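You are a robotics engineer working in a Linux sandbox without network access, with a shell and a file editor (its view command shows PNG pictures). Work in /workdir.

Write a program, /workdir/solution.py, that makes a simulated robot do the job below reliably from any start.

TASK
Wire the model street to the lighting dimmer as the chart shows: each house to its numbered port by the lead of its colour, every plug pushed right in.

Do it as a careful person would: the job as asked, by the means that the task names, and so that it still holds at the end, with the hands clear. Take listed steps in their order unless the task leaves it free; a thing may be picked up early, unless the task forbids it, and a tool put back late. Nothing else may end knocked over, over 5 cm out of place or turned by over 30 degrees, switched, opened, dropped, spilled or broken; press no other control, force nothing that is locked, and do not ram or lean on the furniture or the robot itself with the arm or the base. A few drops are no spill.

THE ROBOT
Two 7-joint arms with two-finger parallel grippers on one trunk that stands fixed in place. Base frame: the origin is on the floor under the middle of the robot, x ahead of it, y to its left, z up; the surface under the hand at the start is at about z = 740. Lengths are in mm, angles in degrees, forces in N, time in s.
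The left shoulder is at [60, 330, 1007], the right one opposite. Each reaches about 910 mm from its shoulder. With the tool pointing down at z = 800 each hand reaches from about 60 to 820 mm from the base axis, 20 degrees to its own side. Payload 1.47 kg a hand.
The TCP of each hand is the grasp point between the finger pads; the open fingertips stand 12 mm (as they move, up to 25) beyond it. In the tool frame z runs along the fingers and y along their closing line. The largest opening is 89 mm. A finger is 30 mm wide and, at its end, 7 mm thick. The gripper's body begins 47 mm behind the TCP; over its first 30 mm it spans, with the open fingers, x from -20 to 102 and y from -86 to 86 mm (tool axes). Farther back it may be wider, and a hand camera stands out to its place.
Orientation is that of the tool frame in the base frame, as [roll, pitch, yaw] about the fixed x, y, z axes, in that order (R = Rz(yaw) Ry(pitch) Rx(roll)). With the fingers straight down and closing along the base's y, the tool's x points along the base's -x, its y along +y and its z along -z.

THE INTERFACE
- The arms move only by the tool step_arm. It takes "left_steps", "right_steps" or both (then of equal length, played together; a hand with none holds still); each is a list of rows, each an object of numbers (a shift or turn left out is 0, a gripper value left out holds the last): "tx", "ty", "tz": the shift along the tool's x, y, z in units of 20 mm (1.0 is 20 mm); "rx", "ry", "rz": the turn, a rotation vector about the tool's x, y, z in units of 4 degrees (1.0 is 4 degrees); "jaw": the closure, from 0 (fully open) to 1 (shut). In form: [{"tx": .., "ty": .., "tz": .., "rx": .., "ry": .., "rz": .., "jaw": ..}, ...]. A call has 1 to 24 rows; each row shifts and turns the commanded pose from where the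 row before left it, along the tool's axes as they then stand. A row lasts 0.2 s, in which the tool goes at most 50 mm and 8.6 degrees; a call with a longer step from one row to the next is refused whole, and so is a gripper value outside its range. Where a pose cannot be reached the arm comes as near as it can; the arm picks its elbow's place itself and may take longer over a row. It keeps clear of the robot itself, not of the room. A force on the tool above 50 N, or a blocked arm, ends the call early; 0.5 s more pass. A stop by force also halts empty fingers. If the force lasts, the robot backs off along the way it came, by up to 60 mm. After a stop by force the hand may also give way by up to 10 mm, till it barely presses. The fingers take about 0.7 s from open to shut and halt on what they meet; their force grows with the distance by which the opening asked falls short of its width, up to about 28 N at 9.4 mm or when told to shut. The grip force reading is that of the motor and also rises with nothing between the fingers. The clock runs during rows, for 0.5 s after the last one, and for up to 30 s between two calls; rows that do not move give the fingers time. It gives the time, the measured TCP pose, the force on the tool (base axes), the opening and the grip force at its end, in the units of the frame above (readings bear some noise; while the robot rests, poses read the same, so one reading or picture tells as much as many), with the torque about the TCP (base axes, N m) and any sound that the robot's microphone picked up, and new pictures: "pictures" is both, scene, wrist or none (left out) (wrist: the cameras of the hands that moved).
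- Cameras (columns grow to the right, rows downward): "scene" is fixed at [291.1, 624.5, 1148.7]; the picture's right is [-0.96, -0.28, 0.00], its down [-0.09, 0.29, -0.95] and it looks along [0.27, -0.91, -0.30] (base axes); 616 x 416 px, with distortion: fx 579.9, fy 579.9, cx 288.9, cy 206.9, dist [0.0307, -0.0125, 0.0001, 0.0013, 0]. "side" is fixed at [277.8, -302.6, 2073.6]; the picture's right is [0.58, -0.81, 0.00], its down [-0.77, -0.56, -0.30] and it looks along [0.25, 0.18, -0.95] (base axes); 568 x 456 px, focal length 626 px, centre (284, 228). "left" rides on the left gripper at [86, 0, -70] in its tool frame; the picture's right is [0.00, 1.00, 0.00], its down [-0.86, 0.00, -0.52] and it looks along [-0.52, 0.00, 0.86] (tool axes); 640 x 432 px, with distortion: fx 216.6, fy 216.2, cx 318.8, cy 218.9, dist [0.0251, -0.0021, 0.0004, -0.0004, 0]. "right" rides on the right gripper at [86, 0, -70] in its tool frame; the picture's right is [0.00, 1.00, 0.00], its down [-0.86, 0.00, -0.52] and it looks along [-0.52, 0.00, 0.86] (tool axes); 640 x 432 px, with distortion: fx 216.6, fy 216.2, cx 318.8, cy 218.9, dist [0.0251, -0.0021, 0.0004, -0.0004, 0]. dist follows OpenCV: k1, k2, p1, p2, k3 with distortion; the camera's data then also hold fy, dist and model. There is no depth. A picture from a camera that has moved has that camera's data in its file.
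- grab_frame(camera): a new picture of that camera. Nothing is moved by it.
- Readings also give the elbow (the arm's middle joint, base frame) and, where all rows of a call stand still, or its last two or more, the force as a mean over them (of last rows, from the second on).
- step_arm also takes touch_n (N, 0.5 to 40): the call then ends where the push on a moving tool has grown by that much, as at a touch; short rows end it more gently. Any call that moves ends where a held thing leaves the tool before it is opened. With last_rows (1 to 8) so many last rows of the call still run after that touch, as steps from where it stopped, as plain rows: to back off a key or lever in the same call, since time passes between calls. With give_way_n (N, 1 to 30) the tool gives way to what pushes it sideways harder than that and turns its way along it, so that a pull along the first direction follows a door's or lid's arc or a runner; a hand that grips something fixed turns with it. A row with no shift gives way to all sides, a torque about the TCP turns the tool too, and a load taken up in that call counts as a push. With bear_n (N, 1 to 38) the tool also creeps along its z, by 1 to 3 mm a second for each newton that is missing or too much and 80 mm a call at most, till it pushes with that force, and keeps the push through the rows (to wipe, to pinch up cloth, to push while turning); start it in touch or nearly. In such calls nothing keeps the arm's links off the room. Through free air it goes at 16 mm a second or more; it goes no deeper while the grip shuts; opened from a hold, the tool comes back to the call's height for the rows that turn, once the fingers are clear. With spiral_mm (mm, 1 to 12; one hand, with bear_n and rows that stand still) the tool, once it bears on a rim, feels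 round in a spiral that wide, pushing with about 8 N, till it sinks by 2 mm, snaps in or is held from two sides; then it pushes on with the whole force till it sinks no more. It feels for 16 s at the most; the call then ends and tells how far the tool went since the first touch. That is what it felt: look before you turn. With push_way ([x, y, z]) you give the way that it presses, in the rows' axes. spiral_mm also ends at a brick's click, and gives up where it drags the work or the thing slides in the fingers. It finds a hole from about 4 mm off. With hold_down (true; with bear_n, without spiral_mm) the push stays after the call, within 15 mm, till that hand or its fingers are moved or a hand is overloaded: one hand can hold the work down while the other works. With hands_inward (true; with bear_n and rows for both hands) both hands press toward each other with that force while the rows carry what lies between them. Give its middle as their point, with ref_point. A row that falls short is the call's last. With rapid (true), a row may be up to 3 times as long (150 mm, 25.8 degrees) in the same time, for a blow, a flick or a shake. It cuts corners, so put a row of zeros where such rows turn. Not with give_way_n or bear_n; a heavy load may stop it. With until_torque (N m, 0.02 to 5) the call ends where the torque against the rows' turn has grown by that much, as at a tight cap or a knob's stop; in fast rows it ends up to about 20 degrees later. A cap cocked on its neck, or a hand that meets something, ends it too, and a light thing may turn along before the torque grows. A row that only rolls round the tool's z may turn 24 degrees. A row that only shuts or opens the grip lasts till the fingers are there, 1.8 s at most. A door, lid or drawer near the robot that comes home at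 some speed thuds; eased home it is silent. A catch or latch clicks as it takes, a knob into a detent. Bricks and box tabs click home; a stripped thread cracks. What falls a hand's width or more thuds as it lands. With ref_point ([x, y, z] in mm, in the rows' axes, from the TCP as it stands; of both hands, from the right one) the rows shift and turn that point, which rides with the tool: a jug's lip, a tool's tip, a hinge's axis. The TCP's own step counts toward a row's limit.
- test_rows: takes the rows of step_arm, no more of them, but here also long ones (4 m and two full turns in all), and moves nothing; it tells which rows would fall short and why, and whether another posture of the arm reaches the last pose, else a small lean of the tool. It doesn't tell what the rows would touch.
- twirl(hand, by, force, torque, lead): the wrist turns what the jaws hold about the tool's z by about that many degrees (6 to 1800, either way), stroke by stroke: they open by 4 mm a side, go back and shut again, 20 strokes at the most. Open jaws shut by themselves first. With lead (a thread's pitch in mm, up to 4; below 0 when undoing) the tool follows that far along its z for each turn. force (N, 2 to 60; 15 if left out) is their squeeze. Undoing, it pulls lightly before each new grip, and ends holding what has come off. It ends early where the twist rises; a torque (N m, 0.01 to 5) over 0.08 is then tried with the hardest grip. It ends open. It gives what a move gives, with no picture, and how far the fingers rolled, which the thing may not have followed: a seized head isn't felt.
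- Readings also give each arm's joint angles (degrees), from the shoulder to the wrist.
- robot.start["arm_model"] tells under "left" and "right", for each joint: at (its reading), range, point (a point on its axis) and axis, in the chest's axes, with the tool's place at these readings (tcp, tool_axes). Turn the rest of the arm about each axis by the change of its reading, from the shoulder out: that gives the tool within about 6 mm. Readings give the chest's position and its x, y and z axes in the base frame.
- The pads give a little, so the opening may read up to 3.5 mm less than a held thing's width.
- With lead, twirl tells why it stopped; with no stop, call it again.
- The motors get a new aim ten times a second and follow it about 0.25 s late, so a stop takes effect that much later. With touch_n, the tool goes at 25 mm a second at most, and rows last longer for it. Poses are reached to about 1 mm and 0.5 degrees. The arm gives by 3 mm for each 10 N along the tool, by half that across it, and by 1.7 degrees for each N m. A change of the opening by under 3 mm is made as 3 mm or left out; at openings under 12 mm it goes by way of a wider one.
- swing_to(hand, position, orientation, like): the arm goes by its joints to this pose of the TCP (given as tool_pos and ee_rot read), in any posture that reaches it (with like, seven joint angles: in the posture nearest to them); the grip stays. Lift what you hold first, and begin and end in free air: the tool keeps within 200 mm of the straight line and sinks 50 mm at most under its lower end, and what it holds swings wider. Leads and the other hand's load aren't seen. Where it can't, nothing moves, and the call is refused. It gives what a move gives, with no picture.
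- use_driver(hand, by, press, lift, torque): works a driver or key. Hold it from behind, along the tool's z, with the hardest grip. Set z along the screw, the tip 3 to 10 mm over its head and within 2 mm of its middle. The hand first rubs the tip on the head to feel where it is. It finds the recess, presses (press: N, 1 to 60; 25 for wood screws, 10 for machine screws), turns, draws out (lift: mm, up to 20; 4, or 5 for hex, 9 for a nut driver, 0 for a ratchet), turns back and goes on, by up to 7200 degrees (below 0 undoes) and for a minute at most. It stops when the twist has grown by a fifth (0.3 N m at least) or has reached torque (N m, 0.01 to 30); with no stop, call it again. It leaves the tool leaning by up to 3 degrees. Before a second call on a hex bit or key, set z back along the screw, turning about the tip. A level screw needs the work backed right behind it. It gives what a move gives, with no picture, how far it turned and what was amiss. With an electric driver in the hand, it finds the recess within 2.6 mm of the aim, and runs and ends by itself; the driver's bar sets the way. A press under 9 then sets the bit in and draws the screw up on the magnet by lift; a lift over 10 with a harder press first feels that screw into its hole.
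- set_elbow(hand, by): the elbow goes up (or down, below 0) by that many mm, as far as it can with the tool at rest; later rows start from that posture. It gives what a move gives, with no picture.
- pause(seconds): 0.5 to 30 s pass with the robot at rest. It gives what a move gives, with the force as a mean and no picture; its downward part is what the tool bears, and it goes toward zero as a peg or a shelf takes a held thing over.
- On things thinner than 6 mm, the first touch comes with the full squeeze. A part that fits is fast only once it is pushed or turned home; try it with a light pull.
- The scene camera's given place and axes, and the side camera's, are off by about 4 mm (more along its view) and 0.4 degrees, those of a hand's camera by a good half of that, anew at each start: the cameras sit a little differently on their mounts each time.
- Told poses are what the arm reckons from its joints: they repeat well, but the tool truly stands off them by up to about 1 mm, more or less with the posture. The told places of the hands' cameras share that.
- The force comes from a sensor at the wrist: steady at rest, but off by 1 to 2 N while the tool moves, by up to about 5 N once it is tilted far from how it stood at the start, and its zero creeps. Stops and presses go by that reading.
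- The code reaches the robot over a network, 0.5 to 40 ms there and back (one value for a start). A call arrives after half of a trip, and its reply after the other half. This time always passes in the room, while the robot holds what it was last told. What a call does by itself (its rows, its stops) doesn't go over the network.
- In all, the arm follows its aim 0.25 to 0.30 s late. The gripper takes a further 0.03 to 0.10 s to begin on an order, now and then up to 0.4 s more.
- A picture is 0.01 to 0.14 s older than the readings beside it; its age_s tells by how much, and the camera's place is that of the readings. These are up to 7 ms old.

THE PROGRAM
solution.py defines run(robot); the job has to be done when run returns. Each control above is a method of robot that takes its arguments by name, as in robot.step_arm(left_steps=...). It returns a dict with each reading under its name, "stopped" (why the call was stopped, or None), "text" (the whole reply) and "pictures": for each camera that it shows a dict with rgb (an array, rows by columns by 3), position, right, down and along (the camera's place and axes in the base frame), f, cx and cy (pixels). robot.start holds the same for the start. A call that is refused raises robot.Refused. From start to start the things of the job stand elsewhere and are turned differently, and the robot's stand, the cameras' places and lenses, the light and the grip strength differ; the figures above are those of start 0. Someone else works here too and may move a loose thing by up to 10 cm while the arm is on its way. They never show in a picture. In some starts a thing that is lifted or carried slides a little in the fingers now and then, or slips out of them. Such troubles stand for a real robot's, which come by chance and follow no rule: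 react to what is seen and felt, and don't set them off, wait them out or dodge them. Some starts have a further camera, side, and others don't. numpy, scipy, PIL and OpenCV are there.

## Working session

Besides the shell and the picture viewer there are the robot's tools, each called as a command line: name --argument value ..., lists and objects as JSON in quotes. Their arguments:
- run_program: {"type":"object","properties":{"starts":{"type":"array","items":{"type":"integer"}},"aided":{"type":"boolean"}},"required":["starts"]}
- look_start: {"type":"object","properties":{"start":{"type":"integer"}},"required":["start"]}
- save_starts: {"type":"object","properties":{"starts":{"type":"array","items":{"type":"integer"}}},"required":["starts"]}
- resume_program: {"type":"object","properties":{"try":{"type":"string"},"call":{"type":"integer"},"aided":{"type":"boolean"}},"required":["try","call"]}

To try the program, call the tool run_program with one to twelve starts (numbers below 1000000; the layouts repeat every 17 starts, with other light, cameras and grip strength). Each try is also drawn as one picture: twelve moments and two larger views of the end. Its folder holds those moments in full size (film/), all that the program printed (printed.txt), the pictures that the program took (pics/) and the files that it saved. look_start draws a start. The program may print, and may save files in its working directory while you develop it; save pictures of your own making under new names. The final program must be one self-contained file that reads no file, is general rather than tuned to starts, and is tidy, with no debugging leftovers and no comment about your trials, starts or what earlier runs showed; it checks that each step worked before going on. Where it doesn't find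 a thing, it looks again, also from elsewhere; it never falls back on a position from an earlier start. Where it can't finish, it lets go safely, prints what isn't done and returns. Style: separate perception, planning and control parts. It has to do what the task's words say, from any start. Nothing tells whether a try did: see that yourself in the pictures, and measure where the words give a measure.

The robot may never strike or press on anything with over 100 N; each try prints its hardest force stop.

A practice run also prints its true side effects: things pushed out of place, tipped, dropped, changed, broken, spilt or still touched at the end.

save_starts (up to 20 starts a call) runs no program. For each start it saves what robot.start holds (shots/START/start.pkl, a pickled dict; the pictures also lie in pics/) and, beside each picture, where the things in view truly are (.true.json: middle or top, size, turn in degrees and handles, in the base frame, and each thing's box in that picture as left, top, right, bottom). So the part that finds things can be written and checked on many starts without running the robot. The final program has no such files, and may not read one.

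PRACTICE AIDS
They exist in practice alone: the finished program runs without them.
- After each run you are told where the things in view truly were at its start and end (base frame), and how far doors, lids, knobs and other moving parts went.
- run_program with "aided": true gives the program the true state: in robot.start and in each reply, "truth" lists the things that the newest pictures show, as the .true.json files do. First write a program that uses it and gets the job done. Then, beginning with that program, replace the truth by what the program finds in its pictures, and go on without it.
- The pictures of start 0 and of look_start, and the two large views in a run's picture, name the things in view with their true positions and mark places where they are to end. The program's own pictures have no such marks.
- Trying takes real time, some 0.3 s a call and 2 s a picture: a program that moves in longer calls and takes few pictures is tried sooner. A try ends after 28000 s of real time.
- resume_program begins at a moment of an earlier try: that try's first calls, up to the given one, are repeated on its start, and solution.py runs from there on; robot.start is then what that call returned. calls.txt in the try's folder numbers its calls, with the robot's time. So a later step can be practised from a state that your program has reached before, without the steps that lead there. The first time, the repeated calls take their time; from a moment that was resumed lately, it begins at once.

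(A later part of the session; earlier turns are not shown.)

View /workdir/v/a.png

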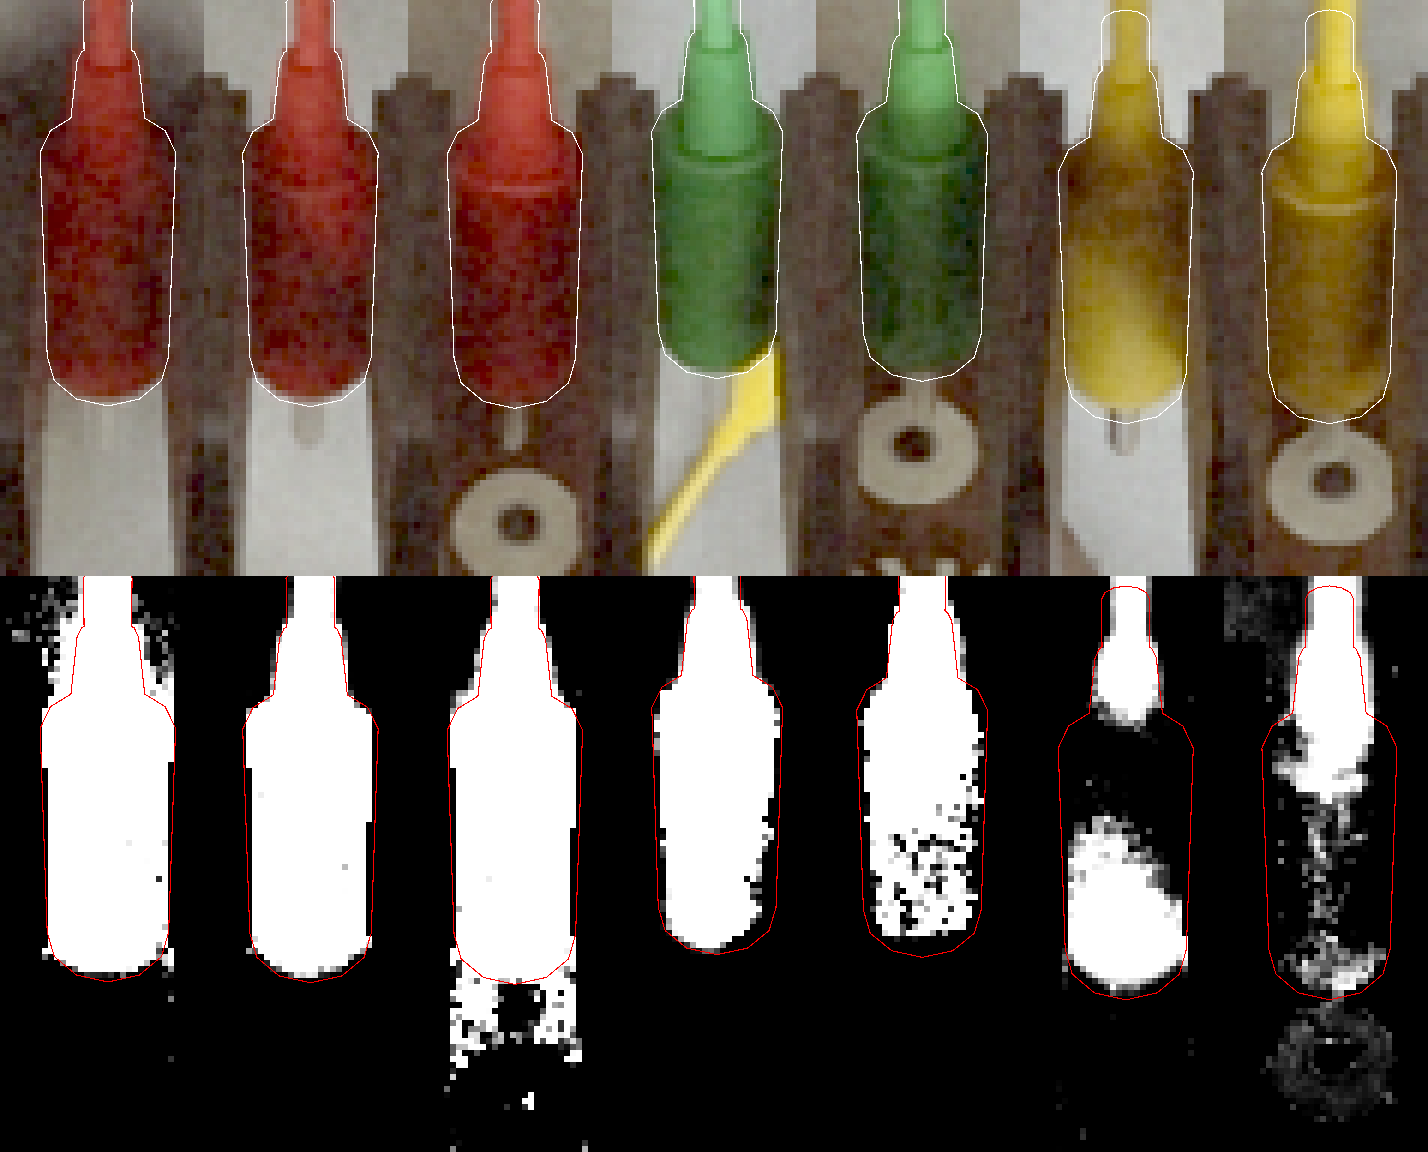

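```bash
cd /workdir; ls; wc -l src/*; cat src/a_head.py src/b1_view.py
```

```text
dev.py
e1.py
e10.py
e2.py
e3.py
e4.py
e5.py
e6.py
e7.py
e8.py
fcal.py
geo.py
kin.py
lst.py
mk.sh
pics
runs
sheet.py
sheet2.py
shots
show.py
solution.py
src
start0
t.py
v
xlib.py
  128 src/a_head.py
  131 src/b1_view.py
   88 src/b2_sockets.py
  122 src/b3_chart.py
  158 src/b4_plugs.py
   82 src/c1_arm.py
   79 src/d1_hand.py
   37 src/z_debug.py
  825 total
"""Wire the model street to the lighting dimmer as the chart shows.

The right hand does the work and its camera does all the looking; the left hand is parked.
It finds the two rows of sockets, reads the chart against their labels, and then takes one
plug after the other from the table and pushes it home, looking afresh before each.

Parts: geometry, perception, planning, control, the job.
Lengths are in mm and angles in degrees, in the base frame unless said otherwise.
A pose is [x, y, z, heading, pitch, lean]; see `orientation`.
"""
import itertools
from dataclasses import dataclass, field
from functools import cached_property

import cv2
import numpy as np
from scipy.ndimage import gaussian_filter, map_coordinates, maximum_filter
from scipy.optimize import least_squares
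from scipy.spatial.transform import Rotation

# ======================================================================================
# Geometry
# ======================================================================================

TABLE_Z = 740.0
UP = np.array([0.0, 0.0, 1.0])
FINGERS_DOWN = np.diag([-1.0, 1.0, -1.0])

FULL_OPENING = 88.7
FINGER_HALF_WIDTH = 15.0
FINGER_THICKNESS = 7.0

# A jack plug along its own axis, from its middle: boot, body, pin.
BOOT_END, BODY_BACK, BODY_FRONT, PIN_TIP = -25.0, -15.0, 11.0, 25.0
BODY_RADIUS, PIN_RADIUS, CORD_RADIUS = 6.0, 1.75, 2.0
BOOT_RADII = (2.6, 3.6)

RING_RADIUS, HOLE_RADIUS = 7.0, 2.3


def unit(vector):
    return vector / np.linalg.norm(vector, axis=-1, keepdims=True)


def wrap(angle):
    return (angle + 180.0) % 360.0 - 180.0


def direction(heading, tilt=0.0):
    heading, tilt = np.radians(heading), np.radians(tilt)
    return np.array([np.cos(heading) * np.cos(tilt), np.sin(heading) * np.cos(tilt), np.sin(tilt)])


def heading_of(vector):
    return float(np.degrees(np.arctan2(vector[1], vector[0])))


def orientation(pose):
    """The tool's axes at a pose, or at many.

    With all angles 0 the fingers point down and the tool's front (its -x, away from the
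    camera) looks along the base's x. Heading turns the front about the vertical, pitch swings
    the fingers forward, and lean tips the wrist to the right.
    """
    angles = np.asarray(pose, float)[..., 3:] * [1, -1, 1]
    turns = Rotation.from_euler("ZYX", angles.reshape(-1, 3), degrees=True).as_matrix()
    return (turns @ FINGERS_DOWN).reshape(angles.shape[:-1] + (3, 3))


def make_pose(position, heading=0.0, pitch=0.0, lean=0.0):
    return np.array([*position, heading, pitch, lean], float)


def pose_from_axes(position, axes):
    angles = Rotation.from_matrix(axes @ FINGERS_DOWN).as_euler("ZYX", degrees=True)
    return make_pose(position, *(angles * [1, -1, 1]))


def shifted(pose, shift):
    return pose + [*shift, 0, 0, 0]


def backed_off(pose, distance):
    """The pose drawn back along the fingers."""
    return shifted(pose, -distance * orientation(pose)[:, 2])


def fingertip_depth(opening):
    """How far the fingertips stand beyond the TCP: they swing on an arc as they close."""
    return np.sqrt(55.0 ** 2 - (opening / 2 - 8.9) ** 2) - 30.04


def box_corners(xs, ys, zs):
    return np.array(list(itertools.product(xs, ys, zs)), float)


@dataclass
class Plug:
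    colour: str
    centre: np.ndarray
    heading: float      # where the pin points
    tilt: float = 0.0   # pin up
    quality: float = 0.0

    @property
    def axis(self):
        return direction(self.heading, self.tilt)

    def point(self, along):
        return self.centre + np.multiply.outer(along, self.axis)


@dataclass
class Socket:
    centre: np.ndarray
    heading: float      # the way in

    @property
    def inward(self):
        return direction(self.heading)

    @property
    def left(self):
        return direction(self.heading + 90)


class Trouble(Exception):
    """A step did not work out."""


# ======================================================================================
# Perception
# ======================================================================================

CAMERA_MOUNT = np.array([85.5, 0.0, -70.0])  # tool frame, before calibration

# Hue, its leeway, and the saturation at which a pixel counts as half covered.
LEAD_COLOURS = {"red": (2, 13, 0.34), "yellow": (53, 17, 0.45), "green": (125, 40, 0.21), "blue": (220, 35, 0.32)}


class View:
    """A picture of the hand camera, with the pose and the opening at which it was taken."""

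    def __init__(self, picture, tcp, tool, opening, mount, white=(1.0, 1.0, 1.0)):
        self.rgb = picture["rgb"].astype(np.float32) / np.asarray(white, np.float32)
        self.tcp, self.tool, self.opening = tcp, tool, opening
        self.position = tcp + tool @ mount
        self.axes = np.array([picture["right"], picture["down"], picture["along"]], float).T
        self.focal = np.array([picture["f"], picture.get("fy", picture["f"])])
        self.middle = np.array([picture["cx"], picture["cy"]])
        self.distortion = np.array(picture.get("dist", np.zeros(5)), float)
        self.grey = self.rgb.mean(2)
        self.clear = self._clear_of_gripper()

    def from_tool(self, points):
        return np.asarray(points) @ self.tool.T + self.tcp

    def depth(self, points):
        return (np.asarray(points) - self.position) @ self.axes[:, 2]

    def project(self, points):
        local = (np.asarray(points, float) - self.position) @ self.axes
        x, y = np.moveaxis(np.clip(local[..., :2] / np.maximum(local[..., 2:], 1.0), -2.5, 2.5), -1, 0)
        k1, k2, p1, p2, k3 = self.distortion
        r2 = x * x + y * y
        radial = 1 + r2 * (k1 + r2 * (k2 + r2 * k3))
        u = x * radial + 2 * p1 * x * y + p2 * (r2 + 2 * x * x)
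        v = y * radial + p1 * (r2 + 2 * y * y) + 2 * p2 * x * y
        return np.stack([u, v], -1) * self.focal + self.middle

    def sample(self, layer, points, outside=0.0):
        """A layer of this picture, read off where the points appear."""
        pixels = self.project(points).astype(np.float32)
        grid = pixels.reshape(-1, pixels.shape[-2], 2)
        values = cv2.remap(layer, grid, None, cv2.INTER_LINEAR, borderValue=(outside,) * 4)
        return values.reshape(pixels.shape[:-1] + layer.shape[2:])

    def colour_cover(self, colour, darkest=0.3):
        """How far each pixel is covered by a lead's colour, from 0 to 1."""
        middle, leeway, half = LEAD_COLOURS[colour]
        hue, saturation, value = cv2.split(cv2.cvtColor(self.rgb, cv2.COLOR_RGB2HSV))
        lit = np.clip(2.5 * saturation * value / darkest - 0.8, 0, 1) * np.clip(2 * value / darkest - 2, 0, 1)
        near_hue = np.clip((leeway - np.abs(wrap(hue - middle))) / 6 + 0.5, 0, 1)
        return self.clear * lit * near_hue * np.clip(saturation / half - 0.5, 0, 1)

    @cached_property
    def colours(self):
        return {colour: self.colour_cover(colour) for colour in LEAD_COLOURS}

    def other_colours(self, colour):
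        return np.max([cover for name, cover in self.colours.items() if name != colour], 0)

    def _clear_of_gripper(self):
        """1 where the picture shows the room, 0 where the gripper is in the way."""
        clear = np.ones(self.grey.shape, np.float32)
        half, tip = self.opening / 2, fingertip_depth(self.opening)
        parts = [box_corners((-20, 31), (-60, 60), (-75, -45))]
        for side in (-1, 1):
            def across(*offsets):
                return side * (half + np.array(offsets))
            parts += [box_corners((-15, 15), across(0, FINGER_THICKNESS), (tip, tip - 45)),
                      box_corners((-15, 15), across(0, 13.5), (tip - 13, tip - 45)),
                      np.vstack([box_corners((-9, 9), across(0, 22), (tip - 33, tip - 50)),
                                 box_corners((-9, 9), across(10, 54), (-38, -55))])]
        for corners in parts:
            outline = cv2.convexHull(np.round(self.project(self.from_tool(corners))).astype(np.int32))
            cv2.fillConvexPoly(clear, outline, 0.0)
        return clear


def table_white(view, sockets):
    """The colour of the grey table before the sockets; later pictures are divided by it."""
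    points = np.array([[s.centre - d * s.inward for d in range(20, 150, 5)] for s in sockets])
    points[..., 2] = TABLE_Z
    return np.median(view.sample(view.rgb, points)[view.sample(view.clear, points) > 0.5], 0)


def fingertip_edges():
    """Points on the open fingertips' outline, with the edge's way and the way out (tool frame)."""
    edges = []
    for s in (-1, 1):
        edges += [((15, s * 51.7, 9.75), (15, s * 51.7, 0.75), (0, s, 0)),
                  ((15, s * 47.35, 11.75), (15, s * 50.5, 11.75), (0, 0, 1)),
                  ((11, s * 44.35, 12.06), (-10, s * 44.35, 12.06), (0, -s, 0)),
                  ((-14.5, s * 44.35, 9.0), (-14.5, s * 44.35, -4.0), (0, -s, 0))]
    start, end, outward = np.array(edges, float).transpose(1, 0, 2)
    return (np.linspace(start, end, 8).reshape(-1, 3), np.tile(unit(end - start), (8, 1)), np.tile(outward, (8, 1)))


def find_edges(view, points, along, outward, reach):
    """The nearest dark-to-light edge across each model edge: pixels, normals, and which were seen."""
    pixels = view.project(points)
    normals = unit((view.project(points + 0.1 * along) - pixels)[:, ::-1] * [1, -1])
    normals *= np.sign(((view.project(points + 0.1 * outward) - pixels) * normals).sum(1))[:, None]
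    steps = np.arange(-reach - 1, reach + 1.01, 0.125)
    probes = pixels[:, None] + steps[:, None] * normals[:, None]
    profile = map_coordinates(gaussian_filter(view.grey, 0.7), [probes[..., 1], probes[..., 0]], order=3)
    rise = profile[:, 16:] - profile[:, :-16]
    best, rows = rise.argmax(1), np.arange(len(rise))
    dark_side, level = profile[rows, np.maximum(best - 4, 0)], np.median(view.grey)
    seen = (rise[rows, best] > 0.14 * level) & (dark_side < 0.5 * level) & (best > 0) & (best < rise.shape[1] - 1)
    return pixels + normals * steps[best + 8, None], normals, seen


def calibrate_mount(views):
    """The camera's true place on the hand, from where the open fingertips appear."""
    points, along, outward = fingertip_edges()
    offset = np.zeros(3)
    for reach in (8, 5, 2.5, 2):
        found = [find_edges(view, view.from_tool(points - offset), along @ view.tool.T, outward @ view.tool.T, reach)
                 for view in views]

        def misfit(trial):
            gaps = [((view.project(view.from_tool(points - trial)) - pixels) * normals).sum(1)[seen]
                    for view, (pixels, normals, seen) in zip(views, found)]
            return np.concatenate(gaps + [0.1 * trial])

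        offset = least_squares(misfit, offset, loss="soft_l1", f_scale=0.3).x
    return CAMERA_MOUNT + offset
```

```bash
cd /workdir; cat src/b2_sockets.py src/b3_chart.py
```

```text
# ---- Sockets --------------------------------------------------------------------------

def ring_template(scale, blur):
    """A light ring with its dark hole on a dark face, at scale mm a pixel."""
    fine = np.arange(-4 * round(10 / scale), 4 * round(10 / scale) + 1) * scale / 4
    radius = np.hypot(*np.meshgrid(fine, fine))
    ring = ((radius > HOLE_RADIUS) & (radius < RING_RADIUS)).astype(np.float32)
    return np.ascontiguousarray(gaussian_filter(ring, 4 * blur / scale)[::4, ::4])


def ring_match(view, plane, template):
    """How much each point of a grid looks like a ring's middle; -1 where that can't be seen."""
    margin = len(template) // 2
    match = cv2.matchTemplate(view.sample(view.grey, plane), template, cv2.TM_CCOEFF_NORMED)
    size = 2 * round(0.7 * margin) + 1
    seen = cv2.erode(view.sample(view.clear, plane), np.ones((size, size), np.uint8))
    return np.pad(np.where(seen[margin:-margin, margin:-margin] > 0.5, match, -1), margin, constant_values=-1)


def face_grid(socket, across, up):
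    """Points on the socket's face, laid out like a picture of it."""
    return socket.centre - across[None, :, None] * socket.left + up[:, None, None] * UP


def find_rings(views):
    """Sweep an upright plane over the table: rings are where two views both show one."""
    xs, ys, zs = np.arange(420.0, 800, 3), np.arange(-560.0, 260), TABLE_Z + np.arange(5.0, 76)
    template, plane = ring_template(1.0, 1.2), np.dstack(np.broadcast_arrays(0.0, ys[None], zs[:, None]))
    volume = np.array([np.sort([ring_match(view, plane + [x, 0, 0], template) for view in views], 0)[-2] for x in xs])
    i, k, j = np.nonzero((volume > 0.55) & (volume == maximum_filter(volume, (9, 9, 9))))
    order = np.argsort(-volume[i, k, j])[:60]
    return np.column_stack([xs[i], ys[j], zs[k]])[order], volume[i, k, j][order]


def find_socket_rows(views, count=4):
    """The two best level rows of evenly spaced rings, each from left to right; or None."""
    rings, scores = find_rings(views)
    rows = []
    for first, last in itertools.permutations(rings, 2):
        span = first - last
        if not (90 < span[1] < 300 and abs(span[0]) < 0.4 * span[1] and abs(span[2]) < 6):
            continue
        gaps = np.linalg.norm((np.linspace(first, last, count)[:, None] - rings) / [2.5, 1, 1.5], axis=2)
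        if gaps.min(1).max() < 4:
            rows.append((scores[gaps.argmin(1)].sum() - 0.03 * gaps.min(1).sum(), first, last))
    chosen = []
    for _, first, last in sorted(rows, key=lambda row: -row[0]):
        if all(first[1] < b[1] - 30 or last[1] > a[1] + 30 for a, b in chosen):
            chosen.append((first, last))
    if len(chosen) < 2:
        return None
    return [socket_row(first, last, count) for first, last in sorted(chosen[:2], key=lambda ends: -ends[0][1])]


def socket_row(first, last, count):
    return [Socket(centre, heading_of(first - last) - 90) for centre in np.linspace(first, last, count)]


def sight_ring(view, socket, reach):
    """The point of the face at which this view shows the socket's ring, and how well it does."""
    scale = 0.25
    steps = np.arange(-reach - 10, reach + 10.01, scale)
    plane = face_grid(socket, steps, steps)
    match = ring_match(view, plane, ring_template(scale, 0.9 * view.depth(socket.centre) / view.focal[0]))
    best = np.unravel_index(match.argmax(), match.shape)
    return plane[best], match[best]


def refine_row(row, views):
    """Fit a level, evenly spaced row to the rings in all views."""
    for reach in (6, 3):
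        sightings = [(view, index, *sight_ring(view, socket, reach))
                     for view in views for index, socket in enumerate(row)]
        sightings = [(view, index, view.project(point)) for view, index, point, match in sightings if match > 0.75]

        def ends(values):
            return np.array([*values[:2], values[4]]), values[2:]

        def misfit(values):
            centres = np.linspace(*ends(values), len(row))
            gaps = [view.project(centres[index]) - pixel for view, index, pixel in sightings]
            return np.concatenate(gaps + [0.02 * (values - guess)])

        guess = np.array([*row[0].centre[:2], *row[-1].centre])
        row = socket_row(*ends(least_squares(misfit, guess, loss="soft_l1", f_scale=0.5).x), len(row))
    return row


# ---- The chart ------------------------------------------------------------------------

def find_bars(mask):
    """The left and right ends of the largest straight, roughly level bars in a mask."""
    count, labels, stats, _ = cv2.connectedComponentsWithStats((mask > 0.5).astype(np.uint8))
    bars = []
    for index in 1 + np.argsort(-stats[1:count, cv2.CC_STAT_AREA])[:12]:
        pixels = np.argwhere(labels == index)[:, ::-1].astype(float)
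        if len(pixels) < 60:
            break
        middle = pixels.mean(0)
        _, spread, ways = np.linalg.svd(pixels - middle, full_matrices=False)
        way = ways[0] * np.sign(ways[0, 0])
        if spread[0] > 7 * spread[1] and way[0] > 0.7:
            bars.append(middle + np.outer(np.percentile((pixels - middle) @ way, [1, 99]), way))
    return bars[:4]


def flatten_chart(view, pitch=40):
    """The chart seen square on, the colours of its rows, and the bars' ends in that picture."""
    masks = {colour: mask[::-1, ::-1] for colour, mask in view.colours.items()}  # the camera is upside down
    grid = np.array([[(end, row) for end in (0, 1)] for row in range(len(masks))], float).reshape(-1, 2)
    fits = []
    for bars in itertools.product(*map(find_bars, masks.values())):
        order = np.argsort([bar[:, 1].mean() for bar in bars])
        ends = np.array(bars)[order].reshape(-1, 2)
        warp = cv2.findHomography(grid, ends)[0]
        if warp is not None:
            error = np.abs(cv2.perspectiveTransform(grid[None], warp)[0] - ends).max()
            fits.append((error, [list(masks)[i] for i in order], warp))
    if not fits or min(fit[0] for fit in fits) > 2.5:
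        return None
    _, colours, warp = min(fits, key=lambda fit: fit[0])
    middle = np.array(view.grey.shape[::-1]) - 1 - view.middle
    sides = np.linalg.norm(np.vstack([(warp[:2] - np.outer(middle, warp[2])) / view.focal[:, None], warp[2]]), axis=0)
    length = int(np.clip(pitch * sides[0] / sides[1], 2 * pitch, 10 * pitch))
    to_grid = np.array([[1 / length, 0, -1], [0, 1 / pitch, -0.5], [0, 0, 1]])
    paper = np.where(view.clear > 0, view.rgb.max(2), 0)[::-1, ::-1]
    flat = cv2.warpPerspective(paper, warp @ to_grid, (3 * length, len(colours) * pitch),
                               flags=cv2.INTER_CUBIC | cv2.WARP_INVERSE_MAP)
    return flat, colours, length


def ink_span(inked, start, gap):
    """The stretch of ink nearest to start, bridging gaps up to gap; None if it runs off the end."""
    places = np.flatnonzero(inked)
    if not len(places):
        return None
    stretches = np.split(places, 1 + np.flatnonzero(np.diff(places) > gap))
    nearest = min(stretches, key=lambda stretch: np.abs(stretch - start).min())
    return None if nearest[0] == 0 or nearest[-1] == len(inked) - 1 else (nearest[0], nearest[-1] + 1)


def cut_out_text(strip, start):
    """The text nearest to column start of a strip of paper, as ink with a blank margin."""
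    ink = np.clip(1 - strip / np.percentile(strip[:, max(0, start - 40):start + 40], 85), 0, 1)
    height = len(strip)
    columns = ink_span(ink[height // 7:-height // 7].max(0) > 0.25, start, height // 5)
    lines = columns and ink_span(ink[:, slice(*columns)].max(1) > 0.3, height // 2, 1)
    if not lines or lines[1] - lines[0] < height / 5:
        return None
    text = ink[lines[0] - 1:lines[1] + 1, max(0, columns[0] - 4):columns[1] + 4]
    return np.pad(np.maximum(text, 0.05), ((3, 3), (3, 3)), constant_values=0.05).astype(np.float32)


def read_chart(view):
    """For each lead's colour, the pictures of the texts left and right of its bar; or None."""
    chart = flatten_chart(view)
    if chart is None:
        return None
    flat, colours, length = chart
    texts = {colour: (cut_out_text(strip[:, :length - 4], length - 4), cut_out_text(strip[:, 2 * length + 4:], 0))
             for colour, strip in zip(colours, np.split(flat, len(colours)))}
    return texts if all(text is not None for pair in texts.values() for text in pair) else None


def label_picture(views, socket):
    """The face above a socket, from the view that shows it best; half a millimetre a pixel."""
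    plane = face_grid(socket, np.arange(-32, 32.1, 0.5), np.arange(31, 7.4, -0.5))

    def sharpness(view):
        corners = view.project(plane[[0, 0, -1, -1], [0, -1, -1, 0]]).astype(np.float32)
        return cv2.contourArea(corners) * view.sample(view.clear, plane).mean() ** 20

    view = max(views, key=sharpness)
    return view.sample(view.grey, plane)


def likeness(text, label):
    """How well a text from the chart matches the middle of a label, at the best size."""
    best = -1.0
    for height, stretch in itertools.product(np.geomspace(16, len(label), 14), (0.88, 1.0, 1.13)):
        width = round(height * stretch * text.shape[1] / len(text))
        if width < label.shape[1]:
            template = cv2.resize(text, (width, round(height)), interpolation=cv2.INTER_AREA)
            first = max(0, (label.shape[1] - width) // 2 - 7)
            best = max(best, cv2.matchTemplate(label[:, first:first + width + 14], template, cv2.TM_CCOEFF_NORMED).max())
    return best


def match_texts(texts, labels):
    """Which label each text names, the mean likeness, and the lead over the next best reading."""
    table = np.array([[likeness(text, label) for label in labels] for text in texts])
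    readings = sorted(((table[range(len(texts)), order].sum(), order)
                       for order in itertools.permutations(range(len(labels)), len(texts))), reverse=True)
    return readings[0][1], readings[0][0] / len(texts), readings[0][0] - readings[1][0]


def find_wiring(texts, rows, views):
    """For each lead's colour, its house's socket and its port; None unless the reading is clear."""
    labels = [[label_picture(views, socket) for socket in row] for row in rows]
    readings = []
    for sides in ((0, 1), (1, 0)):
        matches = [match_texts([pair[end] for pair in texts.values()], labels[side]) for end, side in enumerate(sides)]
        readings.append((min(match[1] for match in matches), sides, matches))
    fit, sides, matches = max(readings)
    if fit < 0.65 or min(match[2] for match in matches) < 0.15:
        return None
    return {colour: [rows[side][match[0][index]] for side, match in zip(sides, matches)]
            for index, colour in enumerate(texts)}
```

```bash
cd /workdir; cat src/b4_plugs.py
```

```text
# ---- Plugs and cords ------------------------------------------------------------------

LYING_Z = TABLE_Z + BODY_RADIUS
CIRCLE = np.column_stack([f(np.linspace(0, 2 * np.pi, 12, endpoint=False)) for f in (np.cos, np.sin)])
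BODY = ((BODY_FRONT, BODY_RADIUS), (BODY_BACK, BODY_RADIUS))
BOOT = ((BODY_BACK, BOOT_RADII[1]), (BOOT_END, BOOT_RADII[0]))
CORD_STUB = ((BOOT_END, CORD_RADIUS), (BOOT_END - 6, CORD_RADIUS))


def outside_by(view, plug, pixels, parts=(BODY, BOOT, CORD_STUB)):
    """How many pixels each pixel lies outside the plug's outline; below 0 inside."""
    axis = plug.axis
    side = unit(np.cross(axis, view.position - plug.centre))
    circle = CIRCLE @ [side, np.cross(side, axis)]
    along, radius = np.array(parts).transpose(2, 0, 1)[..., None, None]
    distances = []
    for rim in view.project(plug.centre + along * axis + radius * circle).reshape(len(parts), -1, 2):
        outline = rim[cv2.convexHull(rim.astype(np.float32), returnPoints=False)[:, 0]]
        normals = (np.roll(outline, -1, 0) - outline)[:, ::-1] * [1, -1]
        normals /= np.linalg.norm(normals, axis=1, keepdims=True) + 1e-9
        distances.append((pixels @ normals.T - (outline * normals).sum(1)).max(1))
    return np.min(distances, 0)


def pixels_around(view, plug, margin):
    """The pixels within about margin mm of the plug's outline, and the pixels to a millimetre."""
    scale = view.focal[0] / max(view.depth(plug.centre), 30)
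    ends = view.project(plug.point([BOOT_END - 6, BODY_FRONT]))
    reach, size = 2 * (BODY_RADIUS + margin) * scale, view.grey.shape[::-1]
    low, high = np.clip([ends.min(0) - reach, ends.max(0) + reach], 0, size).astype(int)
    pixels = np.mgrid[low[0]:high[0], low[1]:high[1]].reshape(2, -1).T
    return pixels[outside_by(view, plug, pixels) < margin * scale], scale


def fit_outline(views, model, spread, darkest=None):
    """The plug model(values) that fits the views best, for values within about spread of zero.

    Its quality is how well its colour fills the body and the boot and stays out of their
    surroundings. What the fingers or other leads hide is left out.
    """
    values, spread = np.zeros(len(spread)), np.array(spread, float)
    colour = model(values).colour
    layers = [(view.colours[colour] if darkest is None else view.colour_cover(colour, darkest),
               view.clear * (1 - cv2.dilate(view.other_colours(colour), np.ones((3, 3), np.uint8)))) for view in views]
    for margin in (9, 5):
        patches = []
        for view, (cover, weight) in zip(views, layers):
            pixels, scale = pixels_around(view, model(values), margin)
            patches.append((view, pixels, cover[pixels[:, 1], pixels[:, 0]], weight[pixels[:, 1], pixels[:, 0]], scale))

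        def misfit(trial):
            plug = model(trial)
            return np.concatenate([weight * (0.5 - 0.5 * np.tanh(outside_by(view, plug, pixels)) - cover)
                                   for view, pixels, cover, weight, _ in patches] + [trial / spread])

        values = least_squares(misfit, values, xtol=1e-3, ftol=1e-3, max_nfev=15).x
    plug, qualities = model(values), []
    for view, pixels, cover, weight, scale in patches:
        def mean_cover(zone):
            return (cover * weight)[zone].sum() / max(weight[zone].sum(), 0.4 * zone.sum(), 1)
        body, boot, whole = (outside_by(view, plug, pixels, parts) / scale for parts in ([BODY], [BOOT], [BODY, BOOT, CORD_STUB]))
        qualities.append(0.75 * mean_cover(body < -0.7) + 0.25 * mean_cover((boot < -0.5) & (body > 0.5))
                         - 1.5 * mean_cover((whole > 1.5) & (body < 5)))
    plug.quality = min(qualities)
    return plug


def fit_lying(views, guess):
    """Fit a plug on the table. Two views also tell if it is propped up on a cord."""
    def model(v):
        return Plug(guess.colour, np.array([*guess.centre[:2], LYING_Z]) + v[:3], guess.heading + v[3], v[4])
    return fit_outline(views, model, (9, 9, 2, 20, 3) if len(views) > 1 else (9, 9, 0.01, 20, 0.01))


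def fit_seated(view, colour, socket):
    """Fit a plug in a socket; also gives the gap between its body and the face."""
    def model(v):
        return Plug(colour, socket.centre - (BODY_FRONT + v[0]) * socket.inward + v[1] * socket.left, socket.heading)
    plug = fit_outline([view], model, (8, 1))
    return plug, (socket.centre - plug.point(BODY_FRONT)) @ socket.inward


def fit_held(view, colour, hold):
    """Fit the plug between the fingers. Gives the hold, (x, z, tilt) in the tool frame, and the quality."""
    def model(v):
        x, z, tilt = hold + v
        axis = view.tool @ [-np.cos(np.radians(tilt)), 0, -np.sin(np.radians(tilt))]
        return Plug(colour, view.from_tool([x, 0, z]), heading_of(axis), np.degrees(np.arcsin(axis[2])))
    plug = fit_outline([view], model, (1.5, 1.0, 4), darkest=0.03)
    (x, _, z), axis = (plug.centre - view.tcp) @ view.tool, plug.axis @ view.tool
    return np.array([x, z, np.degrees(np.arctan2(-axis[2], -axis[0]))]), plug.quality


def without_plugs(view, cover, plugs, margin=1.5):
    """A colour cover with these plugs rubbed out."""
    cover = cover.copy()
    for plug in plugs:
        pixels, _ = pixels_around(view, plug, margin)
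        cover[pixels[:, 1], pixels[:, 0]] = 0
    return cover


def table_grid(low, high, z, step=1.0):
    xs, ys = np.arange(low[0], high[0], step), np.arange(low[1], high[1], step)
    return np.dstack(np.broadcast_arrays(xs[:, None], ys[None], z))


def plug_filter(heading, step):
    """Answers 1 to a plug seen from above with this heading, and much less to a cord."""
    x, y = np.mgrid[-20:21, -20:21] * step
    way = direction(heading)
    along, across = x * way[0] + y * way[1], np.abs(y * way[0] - x * way[1])
    body = (along > BODY_BACK) & (along < BODY_FRONT) & (across < BODY_RADIUS)
    boot = (along > BOOT_END) & (along <= BODY_BACK) & (across < BOOT_RADII[0])
    around = (along > BOOT_END) & (along < BODY_FRONT + 9) & (across < 14) & ((across > 9) | (along > BODY_FRONT + 3))
    return (0.8 * body / body.sum() + 0.2 * boot / boot.sum() - 0.8 * around / around.sum()).astype(np.float32)


def find_lying(view, colour, area, known=(), most=2):
    """The plugs of a colour that lie within an area (low corner, high corner), best first."""
    step, headings = 1.5, np.arange(0, 360, 15)
    grid = table_grid(area[0] - 30, area[1] + [8, 30], LYING_Z, step)
    cover = np.maximum(without_plugs(view, view.colours[colour], known), 0.35 * view.other_colours(colour))
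    plan = view.sample(cover, grid)
    answers = np.array([cv2.filter2D(plan, -1, plug_filter(h, step), borderType=cv2.BORDER_CONSTANT) for h in headings])
    best = answers.max(0)
    peaks = np.argwhere((best > 0.42) & (best == maximum_filter(best, 13)))
    fits = []
    for i, j in sorted(peaks, key=lambda peak: -best[tuple(peak)])[:most + 2]:
        guess = Plug(colour, grid[i, j], headings[answers[:, i, j].argmax()])
        turned = Plug(colour, guess.point(BODY_BACK + BODY_FRONT), guess.heading + 180)
        fits += [fit_lying([view], guess), fit_lying([view], turned)]
    plugs = []
    for plug in sorted(fits, key=lambda fit: -fit.quality):
        middle = plug.point((BODY_BACK + BODY_FRONT) / 2)
        apart = all(np.linalg.norm(other.point([-10, -2, 6]) - middle, axis=1).min() > 9 for other in plugs)
        if plug.quality > 0.55 and apart and np.all((area[0] < middle[:2]) & (middle[:2] < area[1])):
            plug.heading = wrap(plug.heading)
            plugs.append(plug)
    return plugs[:most]


def trace_cord(view, plug, length=260.0, step=5.0):
    """Points along the cord from the plug's boot, step mm apart, as far as it can be followed."""
    cover = np.maximum(view.colours[plug.colour], 0.4 * view.other_colours(plug.colour))
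    points, heading, blind = [plug.point(BOOT_END)], plug.heading + 180, 0
    turns, ahead = np.arange(-24, 25, 3.0), np.arange(2.0, 16, 2)
    while len(points) * step <= length and blind < 4:
        angles = np.radians(heading + turns[:, None] * (0.8 + ahead / 25))
        probes = points[-1] + ahead[:, None] * np.dstack([np.cos(angles), np.sin(angles), 0 * angles])
        probes[..., 2] = TABLE_Z + CORD_RADIUS + 4 * 0.8 ** len(points)
        scores = view.sample(cv2.GaussianBlur(cover, (0, 0), 1.0), probes).mean(1) - 0.1 * (turns / 24) ** 2
        heading += turns[scores.argmax()]
        points.append(np.array([*(points[-1] + step * direction(heading))[:2], probes[0, 0, 2]]))
        blind = 0 if view.sample(view.colours[plug.colour], points[-1][None])[0] > 0.3 else blind + 1
    return np.array(points[:len(points) - blind])
```

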